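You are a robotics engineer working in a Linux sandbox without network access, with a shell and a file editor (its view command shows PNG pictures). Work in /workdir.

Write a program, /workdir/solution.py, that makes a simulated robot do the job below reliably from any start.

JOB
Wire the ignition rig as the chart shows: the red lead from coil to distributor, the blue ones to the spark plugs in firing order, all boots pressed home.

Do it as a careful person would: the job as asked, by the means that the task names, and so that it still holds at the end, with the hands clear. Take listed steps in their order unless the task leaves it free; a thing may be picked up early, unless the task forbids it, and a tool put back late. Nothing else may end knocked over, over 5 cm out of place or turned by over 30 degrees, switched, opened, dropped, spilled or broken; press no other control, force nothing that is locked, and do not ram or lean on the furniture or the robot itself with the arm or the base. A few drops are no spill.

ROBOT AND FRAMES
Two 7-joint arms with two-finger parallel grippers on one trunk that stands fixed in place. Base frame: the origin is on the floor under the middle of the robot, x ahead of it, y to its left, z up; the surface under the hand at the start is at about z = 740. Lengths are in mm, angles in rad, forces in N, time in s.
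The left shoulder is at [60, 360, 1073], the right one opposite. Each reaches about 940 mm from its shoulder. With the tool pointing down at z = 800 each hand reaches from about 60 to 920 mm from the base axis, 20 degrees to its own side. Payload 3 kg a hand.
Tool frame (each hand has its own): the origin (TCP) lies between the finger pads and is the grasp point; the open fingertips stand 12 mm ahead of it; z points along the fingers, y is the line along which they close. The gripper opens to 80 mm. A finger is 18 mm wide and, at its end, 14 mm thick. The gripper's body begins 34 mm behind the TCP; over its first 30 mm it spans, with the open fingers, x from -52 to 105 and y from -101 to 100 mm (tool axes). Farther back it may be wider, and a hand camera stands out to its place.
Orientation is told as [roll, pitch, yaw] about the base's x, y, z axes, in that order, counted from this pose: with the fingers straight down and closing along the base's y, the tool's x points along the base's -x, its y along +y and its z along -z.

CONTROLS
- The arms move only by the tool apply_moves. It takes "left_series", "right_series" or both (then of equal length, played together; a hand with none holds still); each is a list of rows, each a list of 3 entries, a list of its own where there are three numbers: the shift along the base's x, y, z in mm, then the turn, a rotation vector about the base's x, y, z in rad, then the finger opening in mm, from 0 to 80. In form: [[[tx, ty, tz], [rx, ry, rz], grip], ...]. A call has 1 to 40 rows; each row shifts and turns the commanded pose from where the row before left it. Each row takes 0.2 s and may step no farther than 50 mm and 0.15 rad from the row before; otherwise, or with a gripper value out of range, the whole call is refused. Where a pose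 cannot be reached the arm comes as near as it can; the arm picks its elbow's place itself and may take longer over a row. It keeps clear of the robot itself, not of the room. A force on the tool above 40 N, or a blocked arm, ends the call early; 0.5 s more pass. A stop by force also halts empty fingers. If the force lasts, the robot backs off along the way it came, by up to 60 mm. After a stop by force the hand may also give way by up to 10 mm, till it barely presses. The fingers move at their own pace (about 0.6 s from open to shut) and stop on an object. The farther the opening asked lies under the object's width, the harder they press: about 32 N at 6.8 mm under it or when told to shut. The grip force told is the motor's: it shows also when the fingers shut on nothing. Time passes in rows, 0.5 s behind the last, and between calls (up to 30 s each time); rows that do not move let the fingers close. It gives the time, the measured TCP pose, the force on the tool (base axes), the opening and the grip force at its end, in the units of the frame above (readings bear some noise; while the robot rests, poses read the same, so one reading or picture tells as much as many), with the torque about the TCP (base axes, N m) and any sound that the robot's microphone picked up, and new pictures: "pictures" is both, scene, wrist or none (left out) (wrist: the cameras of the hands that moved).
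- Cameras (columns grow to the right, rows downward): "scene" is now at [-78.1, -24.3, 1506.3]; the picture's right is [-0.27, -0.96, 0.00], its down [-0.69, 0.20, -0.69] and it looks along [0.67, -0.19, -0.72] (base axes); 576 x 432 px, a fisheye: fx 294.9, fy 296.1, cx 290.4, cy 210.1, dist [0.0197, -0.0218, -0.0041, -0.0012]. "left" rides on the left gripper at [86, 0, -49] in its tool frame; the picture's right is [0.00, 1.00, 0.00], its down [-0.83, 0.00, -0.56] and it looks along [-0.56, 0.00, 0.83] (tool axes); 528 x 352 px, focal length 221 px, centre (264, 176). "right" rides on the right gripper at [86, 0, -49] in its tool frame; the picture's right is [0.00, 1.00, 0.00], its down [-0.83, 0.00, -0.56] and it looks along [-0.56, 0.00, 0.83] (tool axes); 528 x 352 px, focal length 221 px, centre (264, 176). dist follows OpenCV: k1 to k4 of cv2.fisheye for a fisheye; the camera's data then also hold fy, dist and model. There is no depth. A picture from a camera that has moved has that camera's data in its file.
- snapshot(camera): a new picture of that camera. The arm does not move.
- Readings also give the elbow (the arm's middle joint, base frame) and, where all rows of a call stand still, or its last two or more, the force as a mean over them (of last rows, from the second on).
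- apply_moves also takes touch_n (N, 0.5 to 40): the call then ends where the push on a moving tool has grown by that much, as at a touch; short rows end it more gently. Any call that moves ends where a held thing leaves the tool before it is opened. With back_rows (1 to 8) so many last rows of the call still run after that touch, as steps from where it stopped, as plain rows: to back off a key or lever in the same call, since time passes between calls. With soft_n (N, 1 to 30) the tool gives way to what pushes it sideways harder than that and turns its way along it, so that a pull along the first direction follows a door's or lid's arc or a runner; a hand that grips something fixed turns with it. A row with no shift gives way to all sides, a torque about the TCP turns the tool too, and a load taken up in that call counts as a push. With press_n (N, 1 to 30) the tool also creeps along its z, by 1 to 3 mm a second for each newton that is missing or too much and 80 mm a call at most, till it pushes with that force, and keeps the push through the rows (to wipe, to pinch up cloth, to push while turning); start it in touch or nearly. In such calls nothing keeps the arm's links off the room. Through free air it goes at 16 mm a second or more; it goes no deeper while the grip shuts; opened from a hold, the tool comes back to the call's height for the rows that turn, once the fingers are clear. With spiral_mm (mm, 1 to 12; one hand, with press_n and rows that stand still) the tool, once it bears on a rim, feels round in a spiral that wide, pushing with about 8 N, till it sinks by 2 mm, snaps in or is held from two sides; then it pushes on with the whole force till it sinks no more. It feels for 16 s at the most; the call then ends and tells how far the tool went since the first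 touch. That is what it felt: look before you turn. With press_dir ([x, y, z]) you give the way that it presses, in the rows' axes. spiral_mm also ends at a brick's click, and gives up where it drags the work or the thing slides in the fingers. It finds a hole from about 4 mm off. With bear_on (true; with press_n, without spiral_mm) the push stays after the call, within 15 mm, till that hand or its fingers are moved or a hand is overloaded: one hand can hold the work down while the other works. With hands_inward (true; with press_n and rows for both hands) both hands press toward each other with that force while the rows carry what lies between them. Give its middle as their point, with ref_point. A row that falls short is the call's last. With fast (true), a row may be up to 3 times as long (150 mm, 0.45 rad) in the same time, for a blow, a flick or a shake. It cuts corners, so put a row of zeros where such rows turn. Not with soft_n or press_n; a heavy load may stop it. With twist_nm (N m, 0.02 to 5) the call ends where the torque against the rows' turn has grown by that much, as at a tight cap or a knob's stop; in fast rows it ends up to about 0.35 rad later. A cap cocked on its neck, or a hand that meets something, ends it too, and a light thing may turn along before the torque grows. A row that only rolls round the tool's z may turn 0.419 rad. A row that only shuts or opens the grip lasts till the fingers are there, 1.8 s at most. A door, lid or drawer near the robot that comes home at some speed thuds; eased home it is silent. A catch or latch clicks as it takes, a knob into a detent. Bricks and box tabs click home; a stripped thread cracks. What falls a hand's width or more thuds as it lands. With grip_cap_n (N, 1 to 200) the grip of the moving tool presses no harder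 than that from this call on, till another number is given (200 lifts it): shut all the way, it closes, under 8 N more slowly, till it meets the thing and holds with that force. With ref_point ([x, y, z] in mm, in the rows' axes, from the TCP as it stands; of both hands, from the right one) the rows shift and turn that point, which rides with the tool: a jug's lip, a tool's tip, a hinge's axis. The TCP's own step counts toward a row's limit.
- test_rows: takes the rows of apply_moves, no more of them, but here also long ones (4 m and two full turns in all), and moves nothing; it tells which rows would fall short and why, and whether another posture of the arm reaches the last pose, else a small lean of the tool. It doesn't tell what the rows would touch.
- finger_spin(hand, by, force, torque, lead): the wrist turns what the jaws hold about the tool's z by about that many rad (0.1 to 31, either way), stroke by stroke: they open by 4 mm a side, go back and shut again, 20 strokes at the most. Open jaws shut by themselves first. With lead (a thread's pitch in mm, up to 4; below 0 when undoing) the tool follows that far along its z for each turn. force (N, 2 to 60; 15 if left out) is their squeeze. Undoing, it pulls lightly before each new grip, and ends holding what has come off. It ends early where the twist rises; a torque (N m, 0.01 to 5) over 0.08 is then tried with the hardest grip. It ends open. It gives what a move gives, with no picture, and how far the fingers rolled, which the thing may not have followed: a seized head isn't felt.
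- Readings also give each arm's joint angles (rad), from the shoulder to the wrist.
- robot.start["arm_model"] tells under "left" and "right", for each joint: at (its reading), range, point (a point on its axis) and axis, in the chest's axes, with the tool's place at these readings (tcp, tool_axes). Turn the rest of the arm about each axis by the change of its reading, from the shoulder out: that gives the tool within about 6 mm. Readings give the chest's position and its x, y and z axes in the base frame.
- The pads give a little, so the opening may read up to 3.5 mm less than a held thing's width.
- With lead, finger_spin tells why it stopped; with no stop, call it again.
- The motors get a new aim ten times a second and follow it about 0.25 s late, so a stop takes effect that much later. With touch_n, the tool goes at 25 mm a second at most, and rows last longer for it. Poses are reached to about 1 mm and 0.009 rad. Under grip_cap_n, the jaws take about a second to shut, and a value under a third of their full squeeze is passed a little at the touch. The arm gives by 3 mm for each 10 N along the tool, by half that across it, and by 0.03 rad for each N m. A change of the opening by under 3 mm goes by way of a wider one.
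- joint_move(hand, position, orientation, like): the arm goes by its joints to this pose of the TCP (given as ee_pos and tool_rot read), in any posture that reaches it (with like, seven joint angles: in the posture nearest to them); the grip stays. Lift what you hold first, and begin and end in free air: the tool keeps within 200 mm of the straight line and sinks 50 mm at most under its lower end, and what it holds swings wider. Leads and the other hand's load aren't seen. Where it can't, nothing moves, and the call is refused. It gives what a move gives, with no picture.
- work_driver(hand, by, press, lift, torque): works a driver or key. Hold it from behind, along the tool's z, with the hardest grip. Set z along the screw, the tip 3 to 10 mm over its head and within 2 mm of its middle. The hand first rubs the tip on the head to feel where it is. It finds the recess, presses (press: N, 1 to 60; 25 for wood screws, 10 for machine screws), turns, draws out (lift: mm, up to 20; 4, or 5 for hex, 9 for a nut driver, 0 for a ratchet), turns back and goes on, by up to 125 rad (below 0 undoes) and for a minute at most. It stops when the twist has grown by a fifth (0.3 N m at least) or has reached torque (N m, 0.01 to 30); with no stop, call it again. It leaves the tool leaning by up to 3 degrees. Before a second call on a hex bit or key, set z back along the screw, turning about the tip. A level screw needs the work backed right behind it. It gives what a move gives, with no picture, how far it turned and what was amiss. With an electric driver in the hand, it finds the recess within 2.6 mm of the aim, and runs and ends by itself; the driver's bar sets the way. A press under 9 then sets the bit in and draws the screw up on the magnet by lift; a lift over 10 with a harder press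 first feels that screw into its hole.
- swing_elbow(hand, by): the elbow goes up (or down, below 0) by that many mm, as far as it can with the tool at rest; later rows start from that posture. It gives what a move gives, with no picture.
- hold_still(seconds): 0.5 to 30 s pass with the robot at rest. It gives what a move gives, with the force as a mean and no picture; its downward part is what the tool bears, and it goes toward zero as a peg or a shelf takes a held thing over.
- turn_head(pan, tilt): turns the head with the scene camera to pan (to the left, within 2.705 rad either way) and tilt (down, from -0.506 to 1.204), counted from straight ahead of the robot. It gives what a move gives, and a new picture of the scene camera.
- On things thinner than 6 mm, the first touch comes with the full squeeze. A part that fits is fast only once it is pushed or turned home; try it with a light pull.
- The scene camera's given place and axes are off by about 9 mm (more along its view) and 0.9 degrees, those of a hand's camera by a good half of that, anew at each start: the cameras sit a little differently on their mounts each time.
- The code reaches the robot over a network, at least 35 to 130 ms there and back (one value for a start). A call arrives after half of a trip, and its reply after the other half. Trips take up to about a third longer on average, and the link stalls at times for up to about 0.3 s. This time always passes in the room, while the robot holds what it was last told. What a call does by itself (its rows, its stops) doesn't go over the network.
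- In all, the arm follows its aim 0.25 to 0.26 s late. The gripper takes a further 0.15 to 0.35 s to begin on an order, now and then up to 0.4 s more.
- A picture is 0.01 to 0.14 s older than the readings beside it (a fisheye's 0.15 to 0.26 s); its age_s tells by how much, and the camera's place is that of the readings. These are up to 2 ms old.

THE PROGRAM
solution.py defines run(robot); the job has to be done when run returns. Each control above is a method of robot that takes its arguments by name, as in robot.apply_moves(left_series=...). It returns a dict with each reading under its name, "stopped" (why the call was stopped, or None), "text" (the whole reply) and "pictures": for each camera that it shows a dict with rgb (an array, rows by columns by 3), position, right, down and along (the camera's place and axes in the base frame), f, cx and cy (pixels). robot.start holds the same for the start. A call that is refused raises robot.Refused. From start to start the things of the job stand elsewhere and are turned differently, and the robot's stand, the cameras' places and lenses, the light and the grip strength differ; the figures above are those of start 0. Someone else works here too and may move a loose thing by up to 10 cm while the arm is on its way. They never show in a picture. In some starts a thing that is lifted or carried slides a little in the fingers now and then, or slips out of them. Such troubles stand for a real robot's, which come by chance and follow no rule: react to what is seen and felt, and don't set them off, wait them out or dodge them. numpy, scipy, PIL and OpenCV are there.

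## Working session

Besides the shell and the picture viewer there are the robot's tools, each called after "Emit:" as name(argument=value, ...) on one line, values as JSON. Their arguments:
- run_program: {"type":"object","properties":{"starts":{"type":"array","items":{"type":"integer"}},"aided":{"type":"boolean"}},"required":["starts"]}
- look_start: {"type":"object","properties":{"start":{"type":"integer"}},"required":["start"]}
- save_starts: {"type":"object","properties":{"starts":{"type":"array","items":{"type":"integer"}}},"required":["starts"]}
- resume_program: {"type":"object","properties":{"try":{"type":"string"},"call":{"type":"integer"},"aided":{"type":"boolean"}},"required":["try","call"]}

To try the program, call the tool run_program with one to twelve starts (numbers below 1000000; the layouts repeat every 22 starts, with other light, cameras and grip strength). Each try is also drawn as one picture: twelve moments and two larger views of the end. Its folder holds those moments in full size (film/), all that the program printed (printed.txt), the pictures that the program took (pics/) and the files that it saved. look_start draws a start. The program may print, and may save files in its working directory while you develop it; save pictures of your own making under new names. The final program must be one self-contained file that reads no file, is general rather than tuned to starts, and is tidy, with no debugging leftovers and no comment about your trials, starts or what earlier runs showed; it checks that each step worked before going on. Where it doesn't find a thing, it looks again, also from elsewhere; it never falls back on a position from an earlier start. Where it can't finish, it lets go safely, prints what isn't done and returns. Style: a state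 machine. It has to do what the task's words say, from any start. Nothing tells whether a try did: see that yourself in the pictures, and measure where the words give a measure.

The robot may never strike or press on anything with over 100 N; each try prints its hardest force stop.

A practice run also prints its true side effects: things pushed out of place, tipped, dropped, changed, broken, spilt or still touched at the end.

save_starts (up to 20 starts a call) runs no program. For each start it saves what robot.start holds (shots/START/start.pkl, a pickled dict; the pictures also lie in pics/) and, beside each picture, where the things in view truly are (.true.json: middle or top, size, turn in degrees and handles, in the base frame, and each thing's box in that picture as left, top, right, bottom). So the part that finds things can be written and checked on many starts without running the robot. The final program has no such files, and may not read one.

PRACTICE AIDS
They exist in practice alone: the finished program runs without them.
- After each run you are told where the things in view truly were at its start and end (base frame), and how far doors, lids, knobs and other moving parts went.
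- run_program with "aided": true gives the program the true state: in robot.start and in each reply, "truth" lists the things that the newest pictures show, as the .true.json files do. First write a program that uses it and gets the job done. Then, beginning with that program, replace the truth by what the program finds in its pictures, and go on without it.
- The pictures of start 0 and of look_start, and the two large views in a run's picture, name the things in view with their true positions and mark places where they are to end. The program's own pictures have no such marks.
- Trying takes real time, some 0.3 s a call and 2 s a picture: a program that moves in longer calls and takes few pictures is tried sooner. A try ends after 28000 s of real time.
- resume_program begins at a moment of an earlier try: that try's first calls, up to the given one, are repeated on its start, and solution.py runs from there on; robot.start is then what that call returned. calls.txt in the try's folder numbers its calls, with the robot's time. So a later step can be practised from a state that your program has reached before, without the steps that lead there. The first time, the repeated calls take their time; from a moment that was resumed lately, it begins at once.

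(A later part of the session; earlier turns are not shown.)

```bash
cd /workdir && for s in 14 18 1 8; do echo "=== $s"; cut -c1-200 runs/022_start$s/log.txt | sed 's/; the commanded pose.*//; s/ views \([0-9]*\) cpu [0-9]*/ v\1/; s/ cpu [0-9]*$//'; done
```

```text
=== 14
rig [ 756.9 -109.8  740.7] 0.01
  S0 #51 t105 v9 r -84,-154,8@-30--51,-97,8@-31L | b -91,156,8@-21--130,68,8@-29R | b -217,338,9@59--200,339,23@35XL | b -122,-12,7@1--114,-77,8@-1R | b -93,258,8@36--54,209,8@30R
E1 aside  right grip 0.35 back 0 cost 2.1 from [-86, -153, 16] to [-71, -316, 19]
  S1 #103 t183 v9 r -71,-316,9@-9--65,-218,8@3L | b -91,156,8@-20--130,68,8@-30R | b -122,-11,7@-0--116,-83,8@-3R | b -94,257,8@36--54,209,8@30R | b -218,338,8@59--200,338,23@37XL
E2 aside  left grip -0.20 back 0 cost 0.9 from [-122, -11, 15] to [-10, 658, 19]
    gripped w 15.8 true-held [ 0.1 -0.2  4.9] tilt 90 vs 79
    carried w 15.5 true-held [-0.2  0.   6.6] tilt 90 vs 90
  S2 #160 t270 v9 r -70,-316,8@-11--65,-218,8@4L | b -6,658,7@0-3,561,9@-10R | b -91,156,8@-21--130,68,8@-29R | b -94,257,8@37--55,209,8@32R | b -217,338,8@59--200,339,23@37XL
E3 uncross -1  left grip 0.05 back 0 cost 2.8 from [-202, 337, 30] to [-10, 518, 19]
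    gripped w 17.9 true-held [-2.6  0.2  0.3] tilt 99 vs 79
    carried w 17.9 true-held [-2.6  0.2  0.9] tilt 89 vs 90
  S3 #214 t354 v9 r -71,-316,9@-10--65,-218,8@3L | b -14,449,8@-2--10,518,9@-2L | b -6,658,8@-1-4,561,8@-12R | b -93,258,8@36--54,209,8@33R | b -91,156,8@-18--129,68,8@-29R
E4 aside  left grip 0.35 back 0 cost 3.8 from [-131, 69, 16] to [-60, 332, 19]
  S4 #267 t433 v9 r -71,-316,9@-8--66,-218,8@5L | b -14,449,9@-4--10,518,8@-2L | b -5,658,8@-2-4,560,8@-9R | b -49,372,7@-7--56,330,8@2R | b -148,232,10@45--126,200,8@11XL
E5 uncross -1  left grip 0.35 back 0 cost 5.4 from [-128, 199, 16] to [-110, 288, 19]
  S5 #319 t512 v9 r -71,-317,10@-10--66,-219,8@5L | b -5,658,7@-0-4,561,8@-12R | b -14,449,8@-3--10,518,8@-3L | b -116,193,8@-11--106,287,8@-3L | b -49,371,7@-7--55,330,8@2R
E6 aside  left grip 0.35 back 0 cost 6.2 from [-116, 193, 16] to [-110, 212, 19]
    gripped w 16.4 true-held [ 0.3  0.4 -0.6] tilt 94 vs 89
  S6 #372 t592 v9 r -71,-317,8@-10--66,-219,8@4L | b -6,658,7@-1-3,561,8@-13R | b -107,211,8@-1--89,272,8@-3L | b -14,449,8@-3--10,518,8@-2L | b -49,372,7@-6--55,330,8@2R
E7 turn over  left grip -0.20 back 0 cost 6.8 from [-107, 211, 16] to [-130, 285, 75]
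    gripped w 15.7 true-held [ 1.9 -0.2  0.9] tilt 94 vs 86
    carried w 15.7 true-held [ 2.7 -0.   1.3] tilt 94 vs 90
  S7 #427 t677 v9 r -70,-316,9@-11--65,-219,8@4L | b -84,226,7@-11--118,110,8@-29R | b -14,449,9@-3--10,518,9@-2L | b -48,371,7@-7--55,330,8@2R | b -4,657,13@4-4,560,8@-11R
E8 seat coil right grip 0.35 back 0 cost 0.0 from [-67, -219, 16] to [-73, -121, 53]
  S8 #484 t761 v9 r coil--170,-270,8@-59R | b -83,226,7@-11--119,110,8@-29R | b -6,658,7@1-3,561,8@-10R | b -48,371,7@-6--55,331,8@2R | b -14,449,8@-2--10,518,8@-3L
E9 seat centre right grip 0.72 back 0 cost 0.0 from [-171, -269, 16] to [0, -7, 149]
  S9 #535 t850 v11 b -5,658,8@-1-4,561,8@-13R | b -48,371,7@-6--55,330,8@2R | b -83,226,7@-12--117,110,8@-29R | b -14,449,8@-3--10,518,8@-3L
E10 seat plug 2 left grip 0.35 back 0 cost 0.0 from [-83, 226, 15] to [-90, 229, 53]
  S10 #597 t941 v11 b plug 2--284,46,8@-93R | b -14,449,9@-3--10,518,9@-1L | b -6,658,8@-1-4,560,8@-10R | b -48,371,7@-6--55,330,8@2R
E11 seat plug 4 left grip 0.35 back 0 cost 0.0 from [-48, 371, 15] to [-90, 137, 53]
  S11 #660 t1038 v11 b -14,449,8@-2--10,518,8@-1L | b -5,658,7@-0-4,560,8@-10R | b plug 4--276,-46,8@-87R | b plug 2--268,45,8@-87R
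E12 seat plug 3 left grip -0.20 back 0 cost 0.5 from [-5, 658, 15] to [-90, 183, 53]
    gripped w 16.1 true-held [0.2 0.1 4.7] tilt 90 vs 79
    carried w 16.1 true-held [-0.1  0.7  4.7] tilt 101 vs 90
  S12 #722 t1164 v17 b -14,449,9@-3--10,518,9@-2L | b plug 3--273,-50,8@-90R | b plug 2--265,45,8@-86R | b plug 4-?-61,186,18@15R
E13 draw by cable  right grip 0.05 back 34 cost 3.2 from [-95, 177, 25] to [-225, 9, 23]
     #782 force right [9.5, 9.2, -36.8] [-99, 175, 70]
carry: the right hand is caught on something
     #783 force right [-5.3, -0.5, 6.2] [-97, 178, 37]
  S13 #790 t1281 v17 b -14,449,8@-3--10,518,8@-2L | b plug 3--273,-51,8@-88R | b plug 2--264,45,8@-87R | b plug 4-?-272,-51,12@-87R
E14 turn over  left grip -0.20 back 0 cost 0.9 from [-14, 449, 16] to [-30, 665, 75]
    gripped w 16.0 true-held [ 2.2 -0.6  1.2] tilt 95 vs 87
    carried w 16.0 true-held [1.9 0.2 0.8] tilt 94 vs 90
  S14 #868 t1401 v17 b 18,616,8@-6--31,464,8@-41R | b plug 2--264,45,8@-86R | b plug 4--273,-51,8@-87R | b plug 3-?-50,196,16@26R
E15 draw by cable  right grip 0.05 back 118 cost 2.5 from [-155, 143, 44] to [-270, 115, 23]
  S15 #939 t1512 v17 b 19,615,7@-7--31,464,8@-41R | b plug 2--263,44,8@-90R | b plug 3--273,-4,19@-94R | b plug 4-?-273,-49,12@-88R
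E16 seat plug 1 left grip -0.20 back 0 cost 0.5 from [19, 615, 15] to [-90, 275, 53]
    gripped w 15.9 true-held [-0.9  0.2  5.1] tilt 90 vs 78
    carried w 15.6 true-held [-0.  -0.3  4.8] tilt 102 vs 90
  S16 #1019 t1635 v14 b plug 1--75,190,8@-18R | b plug 2--264,44,8@-89R | b plug 3--273,-5,19@-98R | b plug 4-?-239,33,72@44R
E17 seat near left left grip 0.72 back 0 cost 10.5 from [-77, 191, 16] to [-22, 30, 149]
     #1070 force left [-2.1, -1.7, 15.4] [-77, 189, 24]
     #1071 force left [-3.3, -2.7, 12.6] [-77, 189, 23]
     #1073 joint_move heard=None stopped=stopped (left hand): the force on the tool passed its limit at 50 N (t
     #1073 force left [2.8, -4.5, -3.9] [-89, 194, 53]
carry: stopped (left hand): the force on the tool passed its limit at 50 N (the readings are from after the stop)
     #1074 force left [-2.2, -1.6, 5.1] [-78, 190, 27]
  S17 #1081 t1733 v14 b plug 2--263,44,8@-85R | b plug 1--73,187,8@-21R | b plug 3--274,-3,17@-90R | b plug 4-?-272,-50,5@-88R
E18 draw by cable  right grip 0.05 back 154 cost 2.9 from [-220, 235, 15] to [-261, 211, 23]
     #1134 force right [11.0, -4.4, -6.2] [-215, 230, 112]
carry: the right hand is caught on something
  S18 #1143 t1831 v14 b plug 2--262,44,8@-90R | b plug 3--267,-6,17@-93R | b plug 1--77,177,8@-23R | b plug 4-?-241,48,70@73R
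E19 draw by cable  right grip 0.05 back 142 cost 4.6 from [-211, 229, 14] to [-271, 231, 23]
     #1196 force right [11.8, -4.7, -8.9] [-206, 224, 105]
carry: the right hand is caught on something
  S19 #1205 t1898 v8 b plug 2--260,45,9@-86R | b plug 1--80,171,8@-22R | b plug 3--237,-3,9@-81R | b plug 4--273,-51,8@-88R
E20 draw by cable  right grip 0.05 back 58 cost 2.7 from [-134, 196, 12] to [-215, 92, 23]
     #1240 force right [0.5, -1.5, -5.9] [-135, 195, 89]
     #1242 force right [3.3, 5.7, -2.1] [-213, 94, 77]
     #1247 force right [3.6, 3.1, -4.7] [-217, 97, 150]
     #1248 force right [3.2, 2.6, -5.2] [-217, 98, 253]
     #1249 force right [6.8, 6.2, -14.5] [-217, 98, 282]
     #1250 joint_move heard=None stopped=stopped (right hand): the held thing left the tool
release: stopped (right hand): the held thing left the tool
     #1252 force right [2.6, 1.0, -8.1] [-206, 109, 286]
     #1257 joint_move heard=None stopped=stopped (right hand): the force on the tool passed its limit at 45 N (
     #1257 force right [12.1, 16.0, -18.5] [-285, -75, 355]
recover: stopped (right hand): the force on the tool passed its limit at 45 N (the readings are from after the stop)
     #1258 joint_move heard=None stopped=stopped (right hand): the force on the tool passed its limit at 47 N (
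     #1258 force right [13.0, 18.0, -20.7] [-286, -84, 347]
recover: stopped (right hand): the force on the tool passed its limit at 47 N (the readings are from after the stop)
     #1259 joint_move heard=None stopped=stopped (right hand): the force on the tool passed its limit at 54 N (
     #1259 force right [13.8, 18.9, -21.9] [-287, -92, 341]
recover: stopped (right hand): the force on the tool passed its limit at 54 N (the readings are from after the stop)
     #1260 joint_move heard=None stopped=stopped (right hand): the force on the tool passed its limit at 47 N (
     #1260 force right [12.4, 18.1, -20.1] [-287, -98, 335]
recover: stopped (right hand): the force on the tool passed its limit at 47 N (the readings are from after the stop)
     #1261 joint_move heard=None stopped=stopped (right hand): the force on the tool passed its limit at 52 N (
     #1261 force right [14.1, 18.3, -21.5] [-289, -104, 329]
recover: stopped (right hand): the force on the tool passed its limit at 52 N (the readings are from after the stop)
     #1262 joint_move heard=None stopped=stopped (right hand): the force on the tool passed its limit at 47 N (
     #1262 force right [13.1, 19.8, -18.9] [-290, -109, 324]
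recover: stopped (right hand): the force on the tool passed its limit at 47 N (the readings are from after the stop)
Not done: plug 1 to the near left tower; plug 3 to the far left tower; plug 4 to the far right tower; plug 2 to the near right tower
sim 1942 real 1703 cpu 153 setbacks 11 errands 20
=== 18
rig [ 706.8 -109.7  740.1] -0.06
  S0 #51 t100 v9 r -166,-140,9@6--162,-202,9@5R | b -117,-23,8@8--95,-87,9@6R | b -33,336,8@-27--58,275,9@-29R | b -57,108,8@-21--75,44,9@-22R | b -147,234,9@16--141,185,9@-23XL
E1 uncross -1  left grip 0.35 back 0 cost 0.4 from [-143, 185, 16] to [-9, 538, 19]
  S1 #104 t174 v9 r -167,-141,9@7--162,-203,9@7R | b -21,436,9@-14--6,537,9@-2L | b -60,110,8@-20--75,44,9@-23R | b -117,-23,8@8--95,-87,9@5R | b -33,336,8@-27--57,275,9@-28R
E2 aside  left grip -0.20 back 0 cost 0.9 from [-117, -23, 16] to [-9, 658, 19]
    gripped w 15.7 true-held [ 0.3 -0.4  4.2] tilt 90 vs 80
     #153 force left [2.0, -0.2, 5.9] [-8, 658, 21]
    carried w 15.7 true-held [ 0.2 -0.2  5.5] tilt 91 vs 90
  S2 #161 t253 v9 r -168,-140,9@6--162,-203,9@7R | b -61,110,8@-20--75,44,9@-23R | b -21,436,9@-12--5,554,9@7L | b -33,336,8@-27--58,275,9@-28R | b -6,657,14@2-5,583,9@-6R
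E3 aside  left grip 0.05 back 43 cost 8.9 from [-101, 124, 13] to [-153, 238, 19]
  S3 #214 t323 v9 r -167,-140,9@6--163,-203,9@6R | b -111,238,8@-4--104,194,9@1R | b -21,436,9@-12--4,554,9@5L | b -5,658,8@-1-5,583,9@-6R | b -32,336,8@-28--57,275,9@-29R
E4 seat coil right grip 0.35 back 0 cost 0.0 from [-169, -141, 16] to [-73, -120, 53]
  S4 #269 t398 v9 r coil--166,-293,9@-61R | b -111,238,8@-3--104,194,9@2R | b -33,336,8@-27--57,275,9@-28R | b -21,436,9@-13--4,555,9@3L | b -5,658,8@-1-5,583,9@-6R
E5 seat centre right grip 0.72 back 0 cost 0.0 from [-167, -291, 16] to [0, -7, 149]
  S5 #320 t477 v11 b -21,436,9@-12--5,555,9@5L | b -33,336,8@-27--58,275,9@-27R | b -112,238,8@-3--104,194,9@0R | b -6,659,8@-1-4,584,9@-5R
E6 seat plug 2 left grip 0.35 back 0 cost 0.0 from [-112, 238, 16] to [-90, 229, 53]
  S6 #381 t564 v11 b plug 2--276,47,9@-90R | b -6,657,14@2-5,584,9@-7R | b -21,436,9@-12--4,555,10@4L | b -32,336,8@-28--58,275,9@-29R
E7 seat plug 4 left grip 0.35 back 0 cost 0.0 from [-32, 336, 16] to [-90, 137, 53]
  S7 #444 t651 v11 b plug 4--278,-44,9@-89R | b -5,658,8@-1-5,583,9@-6R | b -21,436,9@-12--4,554,9@7L | b plug 2--268,46,9@-87R
E8 seat plug 3 left grip -0.20 back 0 cost 0.5 from [-5, 658, 16] to [-90, 183, 53]
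    gripped w 15.5 true-held [-0.6  0.2  5.1] tilt 90 vs 78
    carried w 14.4 true-held [-0.7  0.1  7.7] tilt 115 vs 90
     #501 spiral ['the left tool went since the first touch: [19.8, 2.2, 11.6]', 'stopped in row 5 (left hand): the held thing left the tool
seat: the fingers stand 0.4 mm apart, not 16
  S8 #508 t744 v11 b -21,437,9@-6--7,551,9@9L | b -53,182,44@2--222,281,23@106XR | b plug 4--276,-44,9@-93R | b plug 2--260,46,9@-91R
E9 uncross -1  left grip 0.35 back 0 cost 3.2 from [-53, 182, 52] to [-110, 408, 19]
     #549 joint_move heard=None stopped=stopped (left hand): the force on the tool passed its limit at 40 N (t
     #549 force left [1.4, -1.9, -4.9] [-54, 183, 56]
carry: stopped (left hand): the force on the tool passed its limit at 40 N (the readings are from after the stop)
  S9 #556 t808 v11 b plug 4--276,-44,9@-92R | b plug 2--260,47,9@-88R | b -21,436,9@-6--7,551,9@10L | b -53,183,45@1--222,280,21@112XR
E10 uncross -1  left grip 0.35 back 0 cost 3.3 from [-53, 183, 52] to [-110, 408, 19]
     #597 joint_move heard=None stopped=stopped (left hand): the force on the tool passed its limit at 40 N (t
carry: stopped (left hand): the force on the tool passed its limit at 40 N (the readings are from after the stop)
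  S10 #603 t868 v11 b plug 2--260,47,9@-88R | b -20,437,9@-6--7,551,9@8L | b plug 4--276,-44,9@-95R | b -51,182,45@6--221,280,21@113XR
E11 uncross +1  left grip 0.35 back 0 cost 6.1 from [-220, 278, 29] to [-110, 332, 19]
     #659 joint_move heard=thud stopped=None
  S11 #660 t945 v11 b plug 2--260,46,9@-89R | b -21,437,9@-6--7,551,9@9L | b -56,185,45@-4--114,390,10@56R | b plug 4--271,-55,9@-90R
E12 seat plug 3 left grip 0.35 back 0 cost 0.0 from [-56, 185, 53] to [-90, 183, 52]
     #701 joint_move heard=None stopped=stopped (left hand): the force on the tool passed its limit at 44 N (t
     #701 force left [3.7, -2.6, -2.6] [-55, 184, 59]
carry: stopped (left hand): the force on the tool passed its limit at 44 N (the readings are from after the stop)
  S12 #707 t1007 v11 b plug 2--260,46,9@-89R | b -18,436,8@-5--7,551,9@9L | b plug 4--270,-55,9@-91R | b -57,185,46@-4--115,389,10@56R
E13 seat plug 3 left grip 0.35 back 0 cost 0.0 from [-57, 185, 54] to [-90, 183, 52]
     #748 joint_move heard=None stopped=stopped (left hand): the force on the tool passed its limit at 40 N (t
carry: stopped (left hand): the force on the tool passed its limit at 40 N (the readings are from after the stop)
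  S13 #754 t1070 v11 b -20,436,9@-6--7,551,9@7L | b plug 2--259,46,9@-88R | b plug 4--270,-55,9@-91R | b -57,185,46@-4--115,388,9@57R
E14 aside  left grip -0.20 back 0 cost 1.3 from [-57, 185, 54] to [-109, 658, 19]
    gripped w 15.6 true-held [ 3.6 -0.1  0.7] tilt 87 vs 81
     #796 joint_move heard=None stopped=stopped (left hand): the force on the tool passed its limit at 43 N (t
     #796 force left [5.1, -1.0, -4.6] [-55, 184, 57]
carry: stopped (left hand): the force on the tool passed its limit at 43 N (the readings are from after the stop)
  S14 #802 t1138 v11 b -21,436,9@-5--7,551,9@9L | b plug 2--260,47,9@-87R | b plug 4--271,-55,9@-90R | b -58,185,46@-3--116,388,9@56R
E15 seat plug 3 left grip 0.35 back 0 cost 0.0 from [-58, 185, 54] to [-90, 183, 52]
     #843 joint_move heard=None stopped=stopped (left hand): the force on the tool passed its limit at 40 N (t
carry: stopped (left hand): the force on the tool passed its limit at 40 N (the readings are from after the stop)
  S15 #849 t1200 v11 b -21,436,9@-5--7,551,9@10L | b plug 4--270,-55,9@-91R | b plug 2--260,46,9@-87R | b -59,185,46@-3--116,387,10@56R
E16 aside  left grip 0.35 back 0 cost 0.8 from [-59, 185, 53] to [-84, 658, 19]
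     #890 joint_move heard=None stopped=stopped (left hand): the force on the tool passed its limit at 40 N (t
carry: stopped (left hand): the force on the tool passed its limit at 40 N (the readings are from after the stop)
Not done: plug 1 to the near left tower; plug 3 to the far left tower; plug 4 to the far right tower; plug 2 to the near right tower
sim 1224 real 1074 cpu 90 setbacks 8 errands 16
=== 1
rig [ 606.8 -109.6  740.3] 0.21
  S0 #50 t96 v9 r -48,-220,9@-35--73,-267,9@-33R | b -107,-26,8@26--76,-78,9@24R | b -54,141,8@-18--67,76,9@-16R | b -215,325,8@24--182,267,9@25R | b -188,159,9@19--159,76,9@12R
E1 aside  left grip 0.35 back 0 cost 0.4 from [-215, 325, 16] to [-12, 658, 19]
  S1 #102 t181 v9 r -72,-268,9@-34--48,-220,9@-34L | b -12,658,8@-2--9,570,9@-9R | b -107,-26,8@26--77,-78,9@27R | b -188,159,9@20--159,75,9@12R | b -53,140,8@-16--67,75,9@-17R
E2 aside  left grip 0.35 back 0 cost 3.8 from [-188, 159, 16] to [-12, 528, 19]
  S2 #154 t258 v9 r -71,-269,9@-33--48,-220,9@-33L | b -12,658,8@-3--9,570,9@-11R | b -11,528,8@-3--7,445,9@-10R | b -52,140,8@-17--67,76,9@-18R | b -107,-26,8@26--76,-78,9@27R
E3 aside  left grip -0.05 back 55 cost 4.8 from [-105, 157, 13] to [-117, 408, 19]
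  S3 #205 t332 v9 r -72,-267,9@-35--48,-220,9@-37L | b -10,528,8@-2--7,445,9@-11R | b -12,657,12@0--9,570,9@-15R | b -107,-26,8@25--76,-78,9@27R | b -62,408,8@-2--48,385,9@10R
E4 aside  right grip 0.35 back 0 cost 2.3 from [-74, -266, 16] to [-45, -336, 19]
  S4 #255 t404 v9 r -42,-337,9@-17--18,-240,9@-2L | b -12,659,8@-2--9,571,9@-12R | b -10,528,8@-2--7,445,9@-10R | b -62,408,8@-0--49,385,9@9R | b -132,-76,8@26--101,-138,9@22R
E5 aside  left grip 0.35 back 0 cost 6.2 from [-132, -76, 16] to [-111, 288, 19]
  S5 #306 t479 v9 r -42,-337,9@-16--18,-239,9@-1L | b -111,288,8@-1--103,201,9@-12R | b -63,407,9@-1--48,385,9@12R | b -11,527,8@-2--7,444,9@-10R | b -12,658,8@-2--10,570,9@-12R
E6 seat coil right grip 0.35 back 0 cost 0.0 from [-20, -239, 16] to [-73, -121, 53]
  S6 #359 t561 v9 r coil--178,-288,9@-63R | b -111,288,8@-1--103,202,9@-12R | b -10,528,8@-4--7,445,9@-10R | b -12,658,8@-3--9,570,9@-9R | b -62,408,8@-1--48,385,9@10R
E7 seat centre right grip 0.72 back 0 cost 0.0 from [-179, -286, 16] to [0, -7, 149]
  S7 #407 t638 v11 b -111,288,8@0--103,201,9@-9R | b -63,408,8@0--49,385,9@11R | b -11,528,8@-2--7,445,9@-10R | b -12,658,12@1--9,570,9@-10R
E8 seat plug 2 left grip 0.35 back 0 cost 0.0 from [-111, 288, 16] to [-91, 228, 53]
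  S8 #464 t721 v11 b plug 2--274,42,9@-90R | b -63,408,8@-1--49,385,9@12R | b -12,659,8@-2--9,570,9@-11R | b -11,528,8@-2--8,445,9@-9R
E9 seat plug 4 left grip 0.35 back 0 cost 0.0 from [-11, 528, 16] to [-91, 136, 53]
  S9 #523 t808 v11 b -12,659,8@-3--10,570,9@-10R | b plug 4--275,-46,9@-88R | b -62,408,8@-1--48,385,9@10R | b plug 2--266,42,9@-87R
E10 seat plug 3 left grip -0.20 back 0 cost 0.5 from [-12, 659, 16] to [-91, 182, 53]
    gripped w 16.0 true-held [ 0.1 -0.4  3.4] tilt 90 vs 80
    carried w 16.0 true-held [-0.4 -0.2  3.9] tilt 102 vs 90
  S10 #583 t905 v11 b -64,409,9@-2--49,385,9@10R | b plug 3--254,-4,17@-81R | b plug 4--275,-46,9@-90R | b plug 2--264,40,9@-94R
E11 aside  left grip -0.05 back 43 cost 2.7 from [-107, 411, 13] to [-55, 658, 19]
  S11 #639 t983 v11 b -10,659,8@-1-5,615,9@3R | b plug 2--264,41,9@-88R | b plug 3--254,-5,18@-81R | b plug 4--275,-46,9@-89R
E12 seat plug 1 left grip -0.20 back 0 cost 0.5 from [-10, 659, 16] to [-91, 274, 53]
    gripped w 15.9 true-held [-0.7  0.   4.1] tilt 88 vs 78
    carried w 15.8 true-held [-0.5 -0.3  4.2] tilt 102 vs 90
  S12 #698 t1074 v8 b plug 1--206,125,9@-68R | b plug 4--275,-47,9@-88R | b plug 2--264,41,9@-86R | b plug 3--218,-21,9@-76R
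E13 draw  right grip 0.05 back 0 cost 0.6 from [-206, 127, 16] to [-190, 39, 23]
  S13 #740 t1133 v8 b plug 3--218,-21,9@-76R | b plug 4--275,-46,9@-94R | b plug 2--261,42,9@-86R | b plug 1--186,39,9@-72R
E14 seat near left left grip 0.72 back 0 cost 0.0 from [-187, 41, 16] to [-22, 30, 149]
  S14 #792 t1220 v8 b plug 2--253,44,9@-83R | b plug 3--233,-22,11@-79R | b plug 4--201,-12,9@-71R
E15 seat far left left grip 0.72 back 0 cost 5.2 from [-233, -20, 19] to [21, 30, 149]
    gripped w 17.8 true-held [ 0.2 -0.2  3. ] tilt 89 vs 83
    carried w 17.5 true-held [ 0.3 -0.4  3.5] tilt 8 vs 0
  S15 #844 t1326 v14 b plug 2--255,43,9@-83R | b plug 4-?-9,31,154@145R
choose: no hand can take the next lead; 5 leads are in sight
  S15 #881 t1384 v14 b plug 2--254,43,9@-84R | b plug 4-?37,30,42@78R
E16 draw by cable  right grip 0.05 back 202 cost 5.2 from [-79, 42, 155] to [-274, 177, 23]
     #929 force right [8.0, 4.2, -28.3] [-79, 40, 296]
carry: the right hand is caught on something
  S16 #935 t1469 v14 b plug 2--255,43,9@-84R | b plug 4-?-68,184,43@5L
E17 draw by cable  left grip -0.05 back 34 cost 3.5 from [-104, 181, 51] to [-267, 10, 23]
     #983 joint_move heard=None stopped=stopped (left hand): the force on the tool passed its limit at 44 N (t
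     #983 force left [9.4, -4.0, -23.3] [-103, 184, 77]
carry: stopped (left hand): the force on the tool passed its limit at 44 N (the readings are from after the stop)
  S17 #991 t1558 v14 b plug 2--254,43,9@-83R | b plug 4-?-74,187,50@12L
E18 draw by cable  left grip -0.05 back 34 cost 3.4 from [-109, 180, 52] to [-267, 10, 23]
     #1039 joint_move heard=None stopped=stopped (left hand): the force on the tool passed its limit at 53 N (t
     #1039 force left [11.6, -3.9, -27.5] [-107, 184, 83]
carry: stopped (left hand): the force on the tool passed its limit at 53 N (the readings are from after the stop)
  S18 #1046 t1648 v14 b plug 2--254,43,9@-84R | b plug 4-?-71,186,50@9L
E19 draw by cable  left grip -0.05 back 34 cost 3.5 from [-106, 181, 52] to [-267, 10, 23]
     #1094 joint_move heard=None stopped=stopped (left hand): the force on the tool passed its limit at 45 N (t
     #1094 force left [11.0, -4.2, -24.7] [-104, 184, 76]
carry: stopped (left hand): the force on the tool passed its limit at 45 N (the readings are from after the stop)
  S19 #1101 t1736 v14 b plug 2--254,43,9@-86R | b plug 4-?-76,190,51@17L
E20 draw by cable  left grip -0.05 back 34 cost 3.5 from [-110, 180, 51] to [-267, 10, 23]
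     #1149 joint_move heard=None stopped=stopped (left hand): the force on the tool passed its limit at 46 N (t
     #1149 force left [11.6, -4.1, -23.3] [-106, 183, 81]
carry: stopped (left hand): the force on the tool passed its limit at 46 N (the readings are from after the stop)
  S20 #1157 t1824 v14 b plug 2--254,43,9@-86R | b plug 4-?-70,187,48@8L
E21 draw by cable  left grip -0.05 back 34 cost 3.5 from [-105, 182, 55] to [-267, 10, 23]
     #1205 joint_move heard=None stopped=stopped (left hand): the force on the tool passed its limit at 46 N (t
     #1205 force left [8.9, -5.1, -25.0] [-103, 184, 78]
carry: stopped (left hand): the force on the tool passed its limit at 46 N (the readings are from after the stop)
  S21 #1213 t1912 v14 b plug 2--254,43,9@-86R | b plug 4-?-69,186,52@7L
E22 draw by cable  left grip -0.05 back 34 cost 3.5 from [-104, 182, 55] to [-267, 10, 23]
     #1261 joint_move heard=None stopped=stopped (left hand): the force on the tool passed its limit at 53 N (t
     #1261 force left [11.5, -5.8, -28.9] [-104, 185, 79]
carry: stopped (left hand): the force on the tool passed its limit at 53 N (the readings are from after the stop)
Not done: plug 4 to the far right tower; plug 2 to the near right tower
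sim 1942 real 1717 cpu 172 setbacks 8 errands 22
=== 8
view left out: the left camera cannot get to [ 707. -171. 1040.]
rig [ 756.8 -210.   740. ] -0.0
  S0 #49 t103 v9 r -29,-275,9@-28-3,-217,9@-28L | b -59,388,8@33--18,335,9@33R | b -107,128,8@-21--123,73,9@-19R | b -218,155,11@13--200,66,9@4R | b -96,5,8@-13--106,-60,9@-14R
E1 aside  left grip -0.20 back 0 cost 0.9 from [-96, 5, 16] to [-10, 658, 19]
     #82 refused [0.83, 1.23, -0.11, 0.84, -0.01, 0.9, 0.57] [0.83, 1.23, -0.11, 0.84, -0.01, 0.9, 0.57] [ 660. -204.  779.]
grasp: joint_move was refused: it found no way there; nothing moved
  S1 #88 t163 v9 r 2,-217,9@-28--29,-275,9@-27R | b -107,128,8@-22--123,73,9@-21R | b -59,388,8@33--18,335,9@31R | b -218,155,11@13--200,67,9@3R | b -97,6,8@-14--107,-60,9@-15R
E2 aside  left grip 0.05 back 67 cost 3.1 from [-116, 353, 13] to [-77, 658, 19]
  S2 #142 t238 v9 r 3,-217,9@-30--30,-274,9@-28R | b -11,658,8@-1--2,610,9@1R | b -107,128,8@-22--123,73,9@-21R | b -218,155,11@13--200,67,9@2R | b -97,6,8@-14--107,-60,9@-15R
E3 aside  left grip -0.05 back 43 cost 3.4 from [-139, 16, 13] to [-53, 558, 19]
  S3 #197 t316 v9 r 3,-217,9@-28--30,-275,9@-27R | b -9,557,8@-5--1,536,9@5R | b -10,657,14@2--3,610,9@-1R | b -108,129,8@-21--122,76,9@-18R | b -219,155,11@12--200,67,9@4R
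E4 aside  left grip 0.35 back 0 cost 1.6 from [-108, 129, 16] to [-10, 478, 19]
  S4 #252 t395 v9 r -30,-274,9@-27-3,-216,9@-29L | b -9,478,8@-2--5,388,9@-12R | b -11,657,13@1--3,610,9@2R | b -9,567,9@-2-1,544,9@10R | b -216,147,8@10--200,67,8@4R
E5 aside  right grip 0.35 back 0 cost 2.1 from [-31, -273, 17] to [-71, -316, 19]
  S5 #306 t471 v9 r -48,-280,9@-17--69,-318,9@-14R | b -9,478,8@-1--5,388,9@-10R | b -10,657,12@0--3,609,9@5R | b -9,567,8@-1-1,544,9@12R | b -215,147,8@10--200,66,8@3R
E6 seat coil right grip 0.35 back 0 cost 0.0 from [-50, -279, 17] to [-73, -120, 53]
  S6 #363 t553 v9 r coil--261,-309,10@-93R | b -9,478,8@-2--6,388,9@-11R | b -9,567,8@-0-0,544,9@9R | b -10,657,13@0--3,610,9@1R | b -217,147,8@10--200,67,9@3R
E7 seat centre right grip 0.72 back 0 cost 0.0 from [-261, -307, 18] to [0, -7, 149]
  S7 #414 t634 v11 b -9,567,9@-1-0,544,9@10R | b -9,478,8@-3--6,387,9@-10R | b -10,657,13@1--3,610,9@-1R | b -216,147,8@10--200,66,8@2R
E8 seat plug 2 left grip 0.35 back 0 cost 0.0 from [-216, 147, 16] to [-90, 229, 53]
  S8 #475 t721 v11 b plug 2--267,46,9@-87R | b -10,567,10@-2-0,544,9@10R | b -9,478,8@-1--6,387,9@-10R | b -10,657,14@1--2,609,9@5R
E9 seat plug 4 left grip 0.35 back 0 cost 0.0 from [-9, 478, 16] to [-90, 137, 53]
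  S9 #538 t811 v11 b -9,566,10@-0-0,544,9@10R | b plug 4--269,-48,9@-88R | b -10,657,13@1--3,609,9@1R | b plug 2--263,46,9@-87R
E10 seat plug 3 left grip -0.20 back 0 cost 0.5 from [-10, 657, 20] to [-91, 183, 52]
    gripped w 16.0 true-held [1.1 0.2 4.3] tilt 90 vs 80
    carried w 16.0 true-held [1.  0.2 4.4] tilt 102 vs 90
  S10 #601 t938 v17 b -8,566,8@-2-1,544,9@10R | b plug 2--261,45,9@-86R | b plug 4--267,-48,9@-86R | b plug 3-?-58,162,14@3R
E11 draw by cable  right grip 0.05 back 142 cost 2.7 from [-201, 154, 36] to [-271, 139, 23]
  S11 #671 t1019 v11 b -9,567,9@-2-0,544,9@9R | b plug 4--268,-49,9@-88R | b plug 2--258,47,9@-87R | b plug 3--250,-4,17@-82R
E12 aside  left grip 0.05 back 43 cost 2.7 from [-52, 568, 15] to [-53, 658, 19]
  S12 #730 t1100 v11 b -8,658,12@1-2,617,9@6R | b plug 3--250,-4,16@-83R | b plug 4--268,-48,9@-89R | b plug 2--258,48,9@-82R
E13 seat plug 1 left grip -0.20 back 0 cost 0.5 from [-8, 658, 20] to [-91, 275, 52]
    gripped w 16.0 true-held [ 0.1 -0.4  4.7] tilt 90 vs 79
    carried w 16.0 true-held [0.4 0.1 4.4] tilt 101 vs 90
     #786 spiral ['the left tool went since the first touch: [20.5, 0.0, 12.8]', 'stopped in row 5 (left hand): the held thing left the tool
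seat: the fingers stand 0.2 mm apart, not 16
  S13 #793 t1194 v11 b -58,279,42@-11--228,192,11@-70R | b plug 3--248,-5,16@-81R | b plug 2--258,47,9@-81R | b plug 4--266,-52,9@-88R
E14 seat plug 1 left grip 0.35 back 0 cost 0.0 from [-58, 279, 50] to [-90, 275, 52]
    gripped w 16.5 true-held [-0.1 -0.1 -1.1] tilt 96 vs 86
     #835 joint_move heard=None stopped=stopped (left hand): the held thing left the tool
     #835 force left [0.4, 2.5, 7.5] [-56, 284, 137]
carry: stopped (left hand): the held thing left the tool
  S14 #841 t1290 v17 b plug 4--266,-52,9@-89R | b plug 3--245,-5,17@-80R | b plug 2-?-250,50,22@-75R | b -60,281,41@-18-?-229,193,9@-77R
E15 seat plug 1 left grip 0.35 back 0 cost 0.0 from [-60, 281, 49] to [-90, 275, 52]
    gripped w 16.0 true-held [ 0.   0.  -0.2] tilt 98 vs 81
     #900 joint_move heard=None stopped=stopped (left hand): the held thing left the tool
     #900 force left [1.5, 1.5, 6.7] [-54, 290, 144]
carry: stopped (left hand): the held thing left the tool
  S15 #906 t1388 v17 b plug 4--266,-53,9@-89R | b plug 3--244,-5,16@-78R | b plug 2-?-251,50,18@-77R | b -63,284,41@-24-?-226,188,13@-78R
E16 seat plug 1 left grip 0.35 back 0 cost 0.0 from [-63, 284, 49] to [-89, 275, 52]
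    gripped w 15.7 true-held [ 0.5 -0.4 -0.5] tilt 98 vs 82
    carried w 15.8 true-held [-0.4 -0.6  2.7] tilt 52 vs 90
     #978 spiral ['the left tool went since the first touch: [30.2, -1.7, -13.0]', 'stopped in row 5 (left hand): it sank and bears again, or is held from two sides
     #981 spiral ['the left tool went since the first touch: [20.7, 0.7, 3.6]', 'stopped in row 5 (left hand): it sank and bears again, or is held from two sides
     #984 spiral ['the left tool went since the first touch: [33.8, 2.8, -10.7]', 'stopped in row 5 (left hand): it sank and bears again, or is held from two sides
seat: the boot does not go home on the plug 1
  S16 #992 t1507 v11 b -91,252,8@-19--172,117,11@-51R | b plug 4--265,-53,9@-87R | b plug 2--257,44,11@-85R | b plug 3--232,1,9@-77R
E17 aside  left grip 0.05 back 0 cost 2.9 from [-173, 118, 18] to [-10, 582, 19]
  S17 #1052 t1592 v11 b -9,653,9@5--5,580,9@6R | b plug 2--251,44,9@-85R | b plug 4--254,-60,9@-85R | b plug 3--217,-5,9@-78R
E18 seat plug 1 left grip -0.20 back 0 cost 0.5 from [-9, 653, 16] to [-90, 275, 52]
    gripped w 15.8 true-held [-0.5  0.1  4.5] tilt 90 vs 80
     #1094 joint_move heard=None stopped=stopped (left hand): the held thing left the tool
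carry: stopped (left hand): the held thing left the tool
  S18 #1099 t1660 v11 b -8,653,8@2--3,580,9@5R | b plug 2--251,44,9@-84R | b plug 3--217,-5,9@-80R | b plug 4--254,-60,9@-84R
E19 aside  left grip 0.35 back 0 cost 0.4 from [-8, 653, 16] to [-10, 658, 19]
  S19 #1158 t1744 v11 b plug 2--251,44,9@-84R | b -8,657,8@-3--3,574,9@-11R | b plug 3--217,-5,9@-80R | b plug 4--254,-60,9@-82R
E20 seat plug 1 left grip -0.20 back 0 cost 0.5 from [-8, 657, 16] to [-90, 275, 53]
    gripped w 16.1 true-held [-0.1 -0.3  4.7] tilt 90 vs 79
     #1203 joint_move heard=thud stopped=stopped (left hand): the held thing left the tool
carry: stopped (left hand): the held thing left the tool
  S20 #1207 t1816 v11 b plug 3--215,-5,9@-78R | b plug 4--252,-60,9@-82R | b plug 2--250,44,9@-82R | b -150,183,24@19--181,274,25@29L
E21 turn over  left grip -0.20 back 0 cost 10.2 from [-150, 183, 32] to [-30, 665, 75]
grasp: the fingers stand 0.0 mm apart, not 16
Not done: plug 1 to the near left tower; plug 3 to the far left tower; plug 4 to the far right tower; plug 2 to the near right tower
sim 1846 real 1613 cpu 135 setbacks 8 errands 21
```

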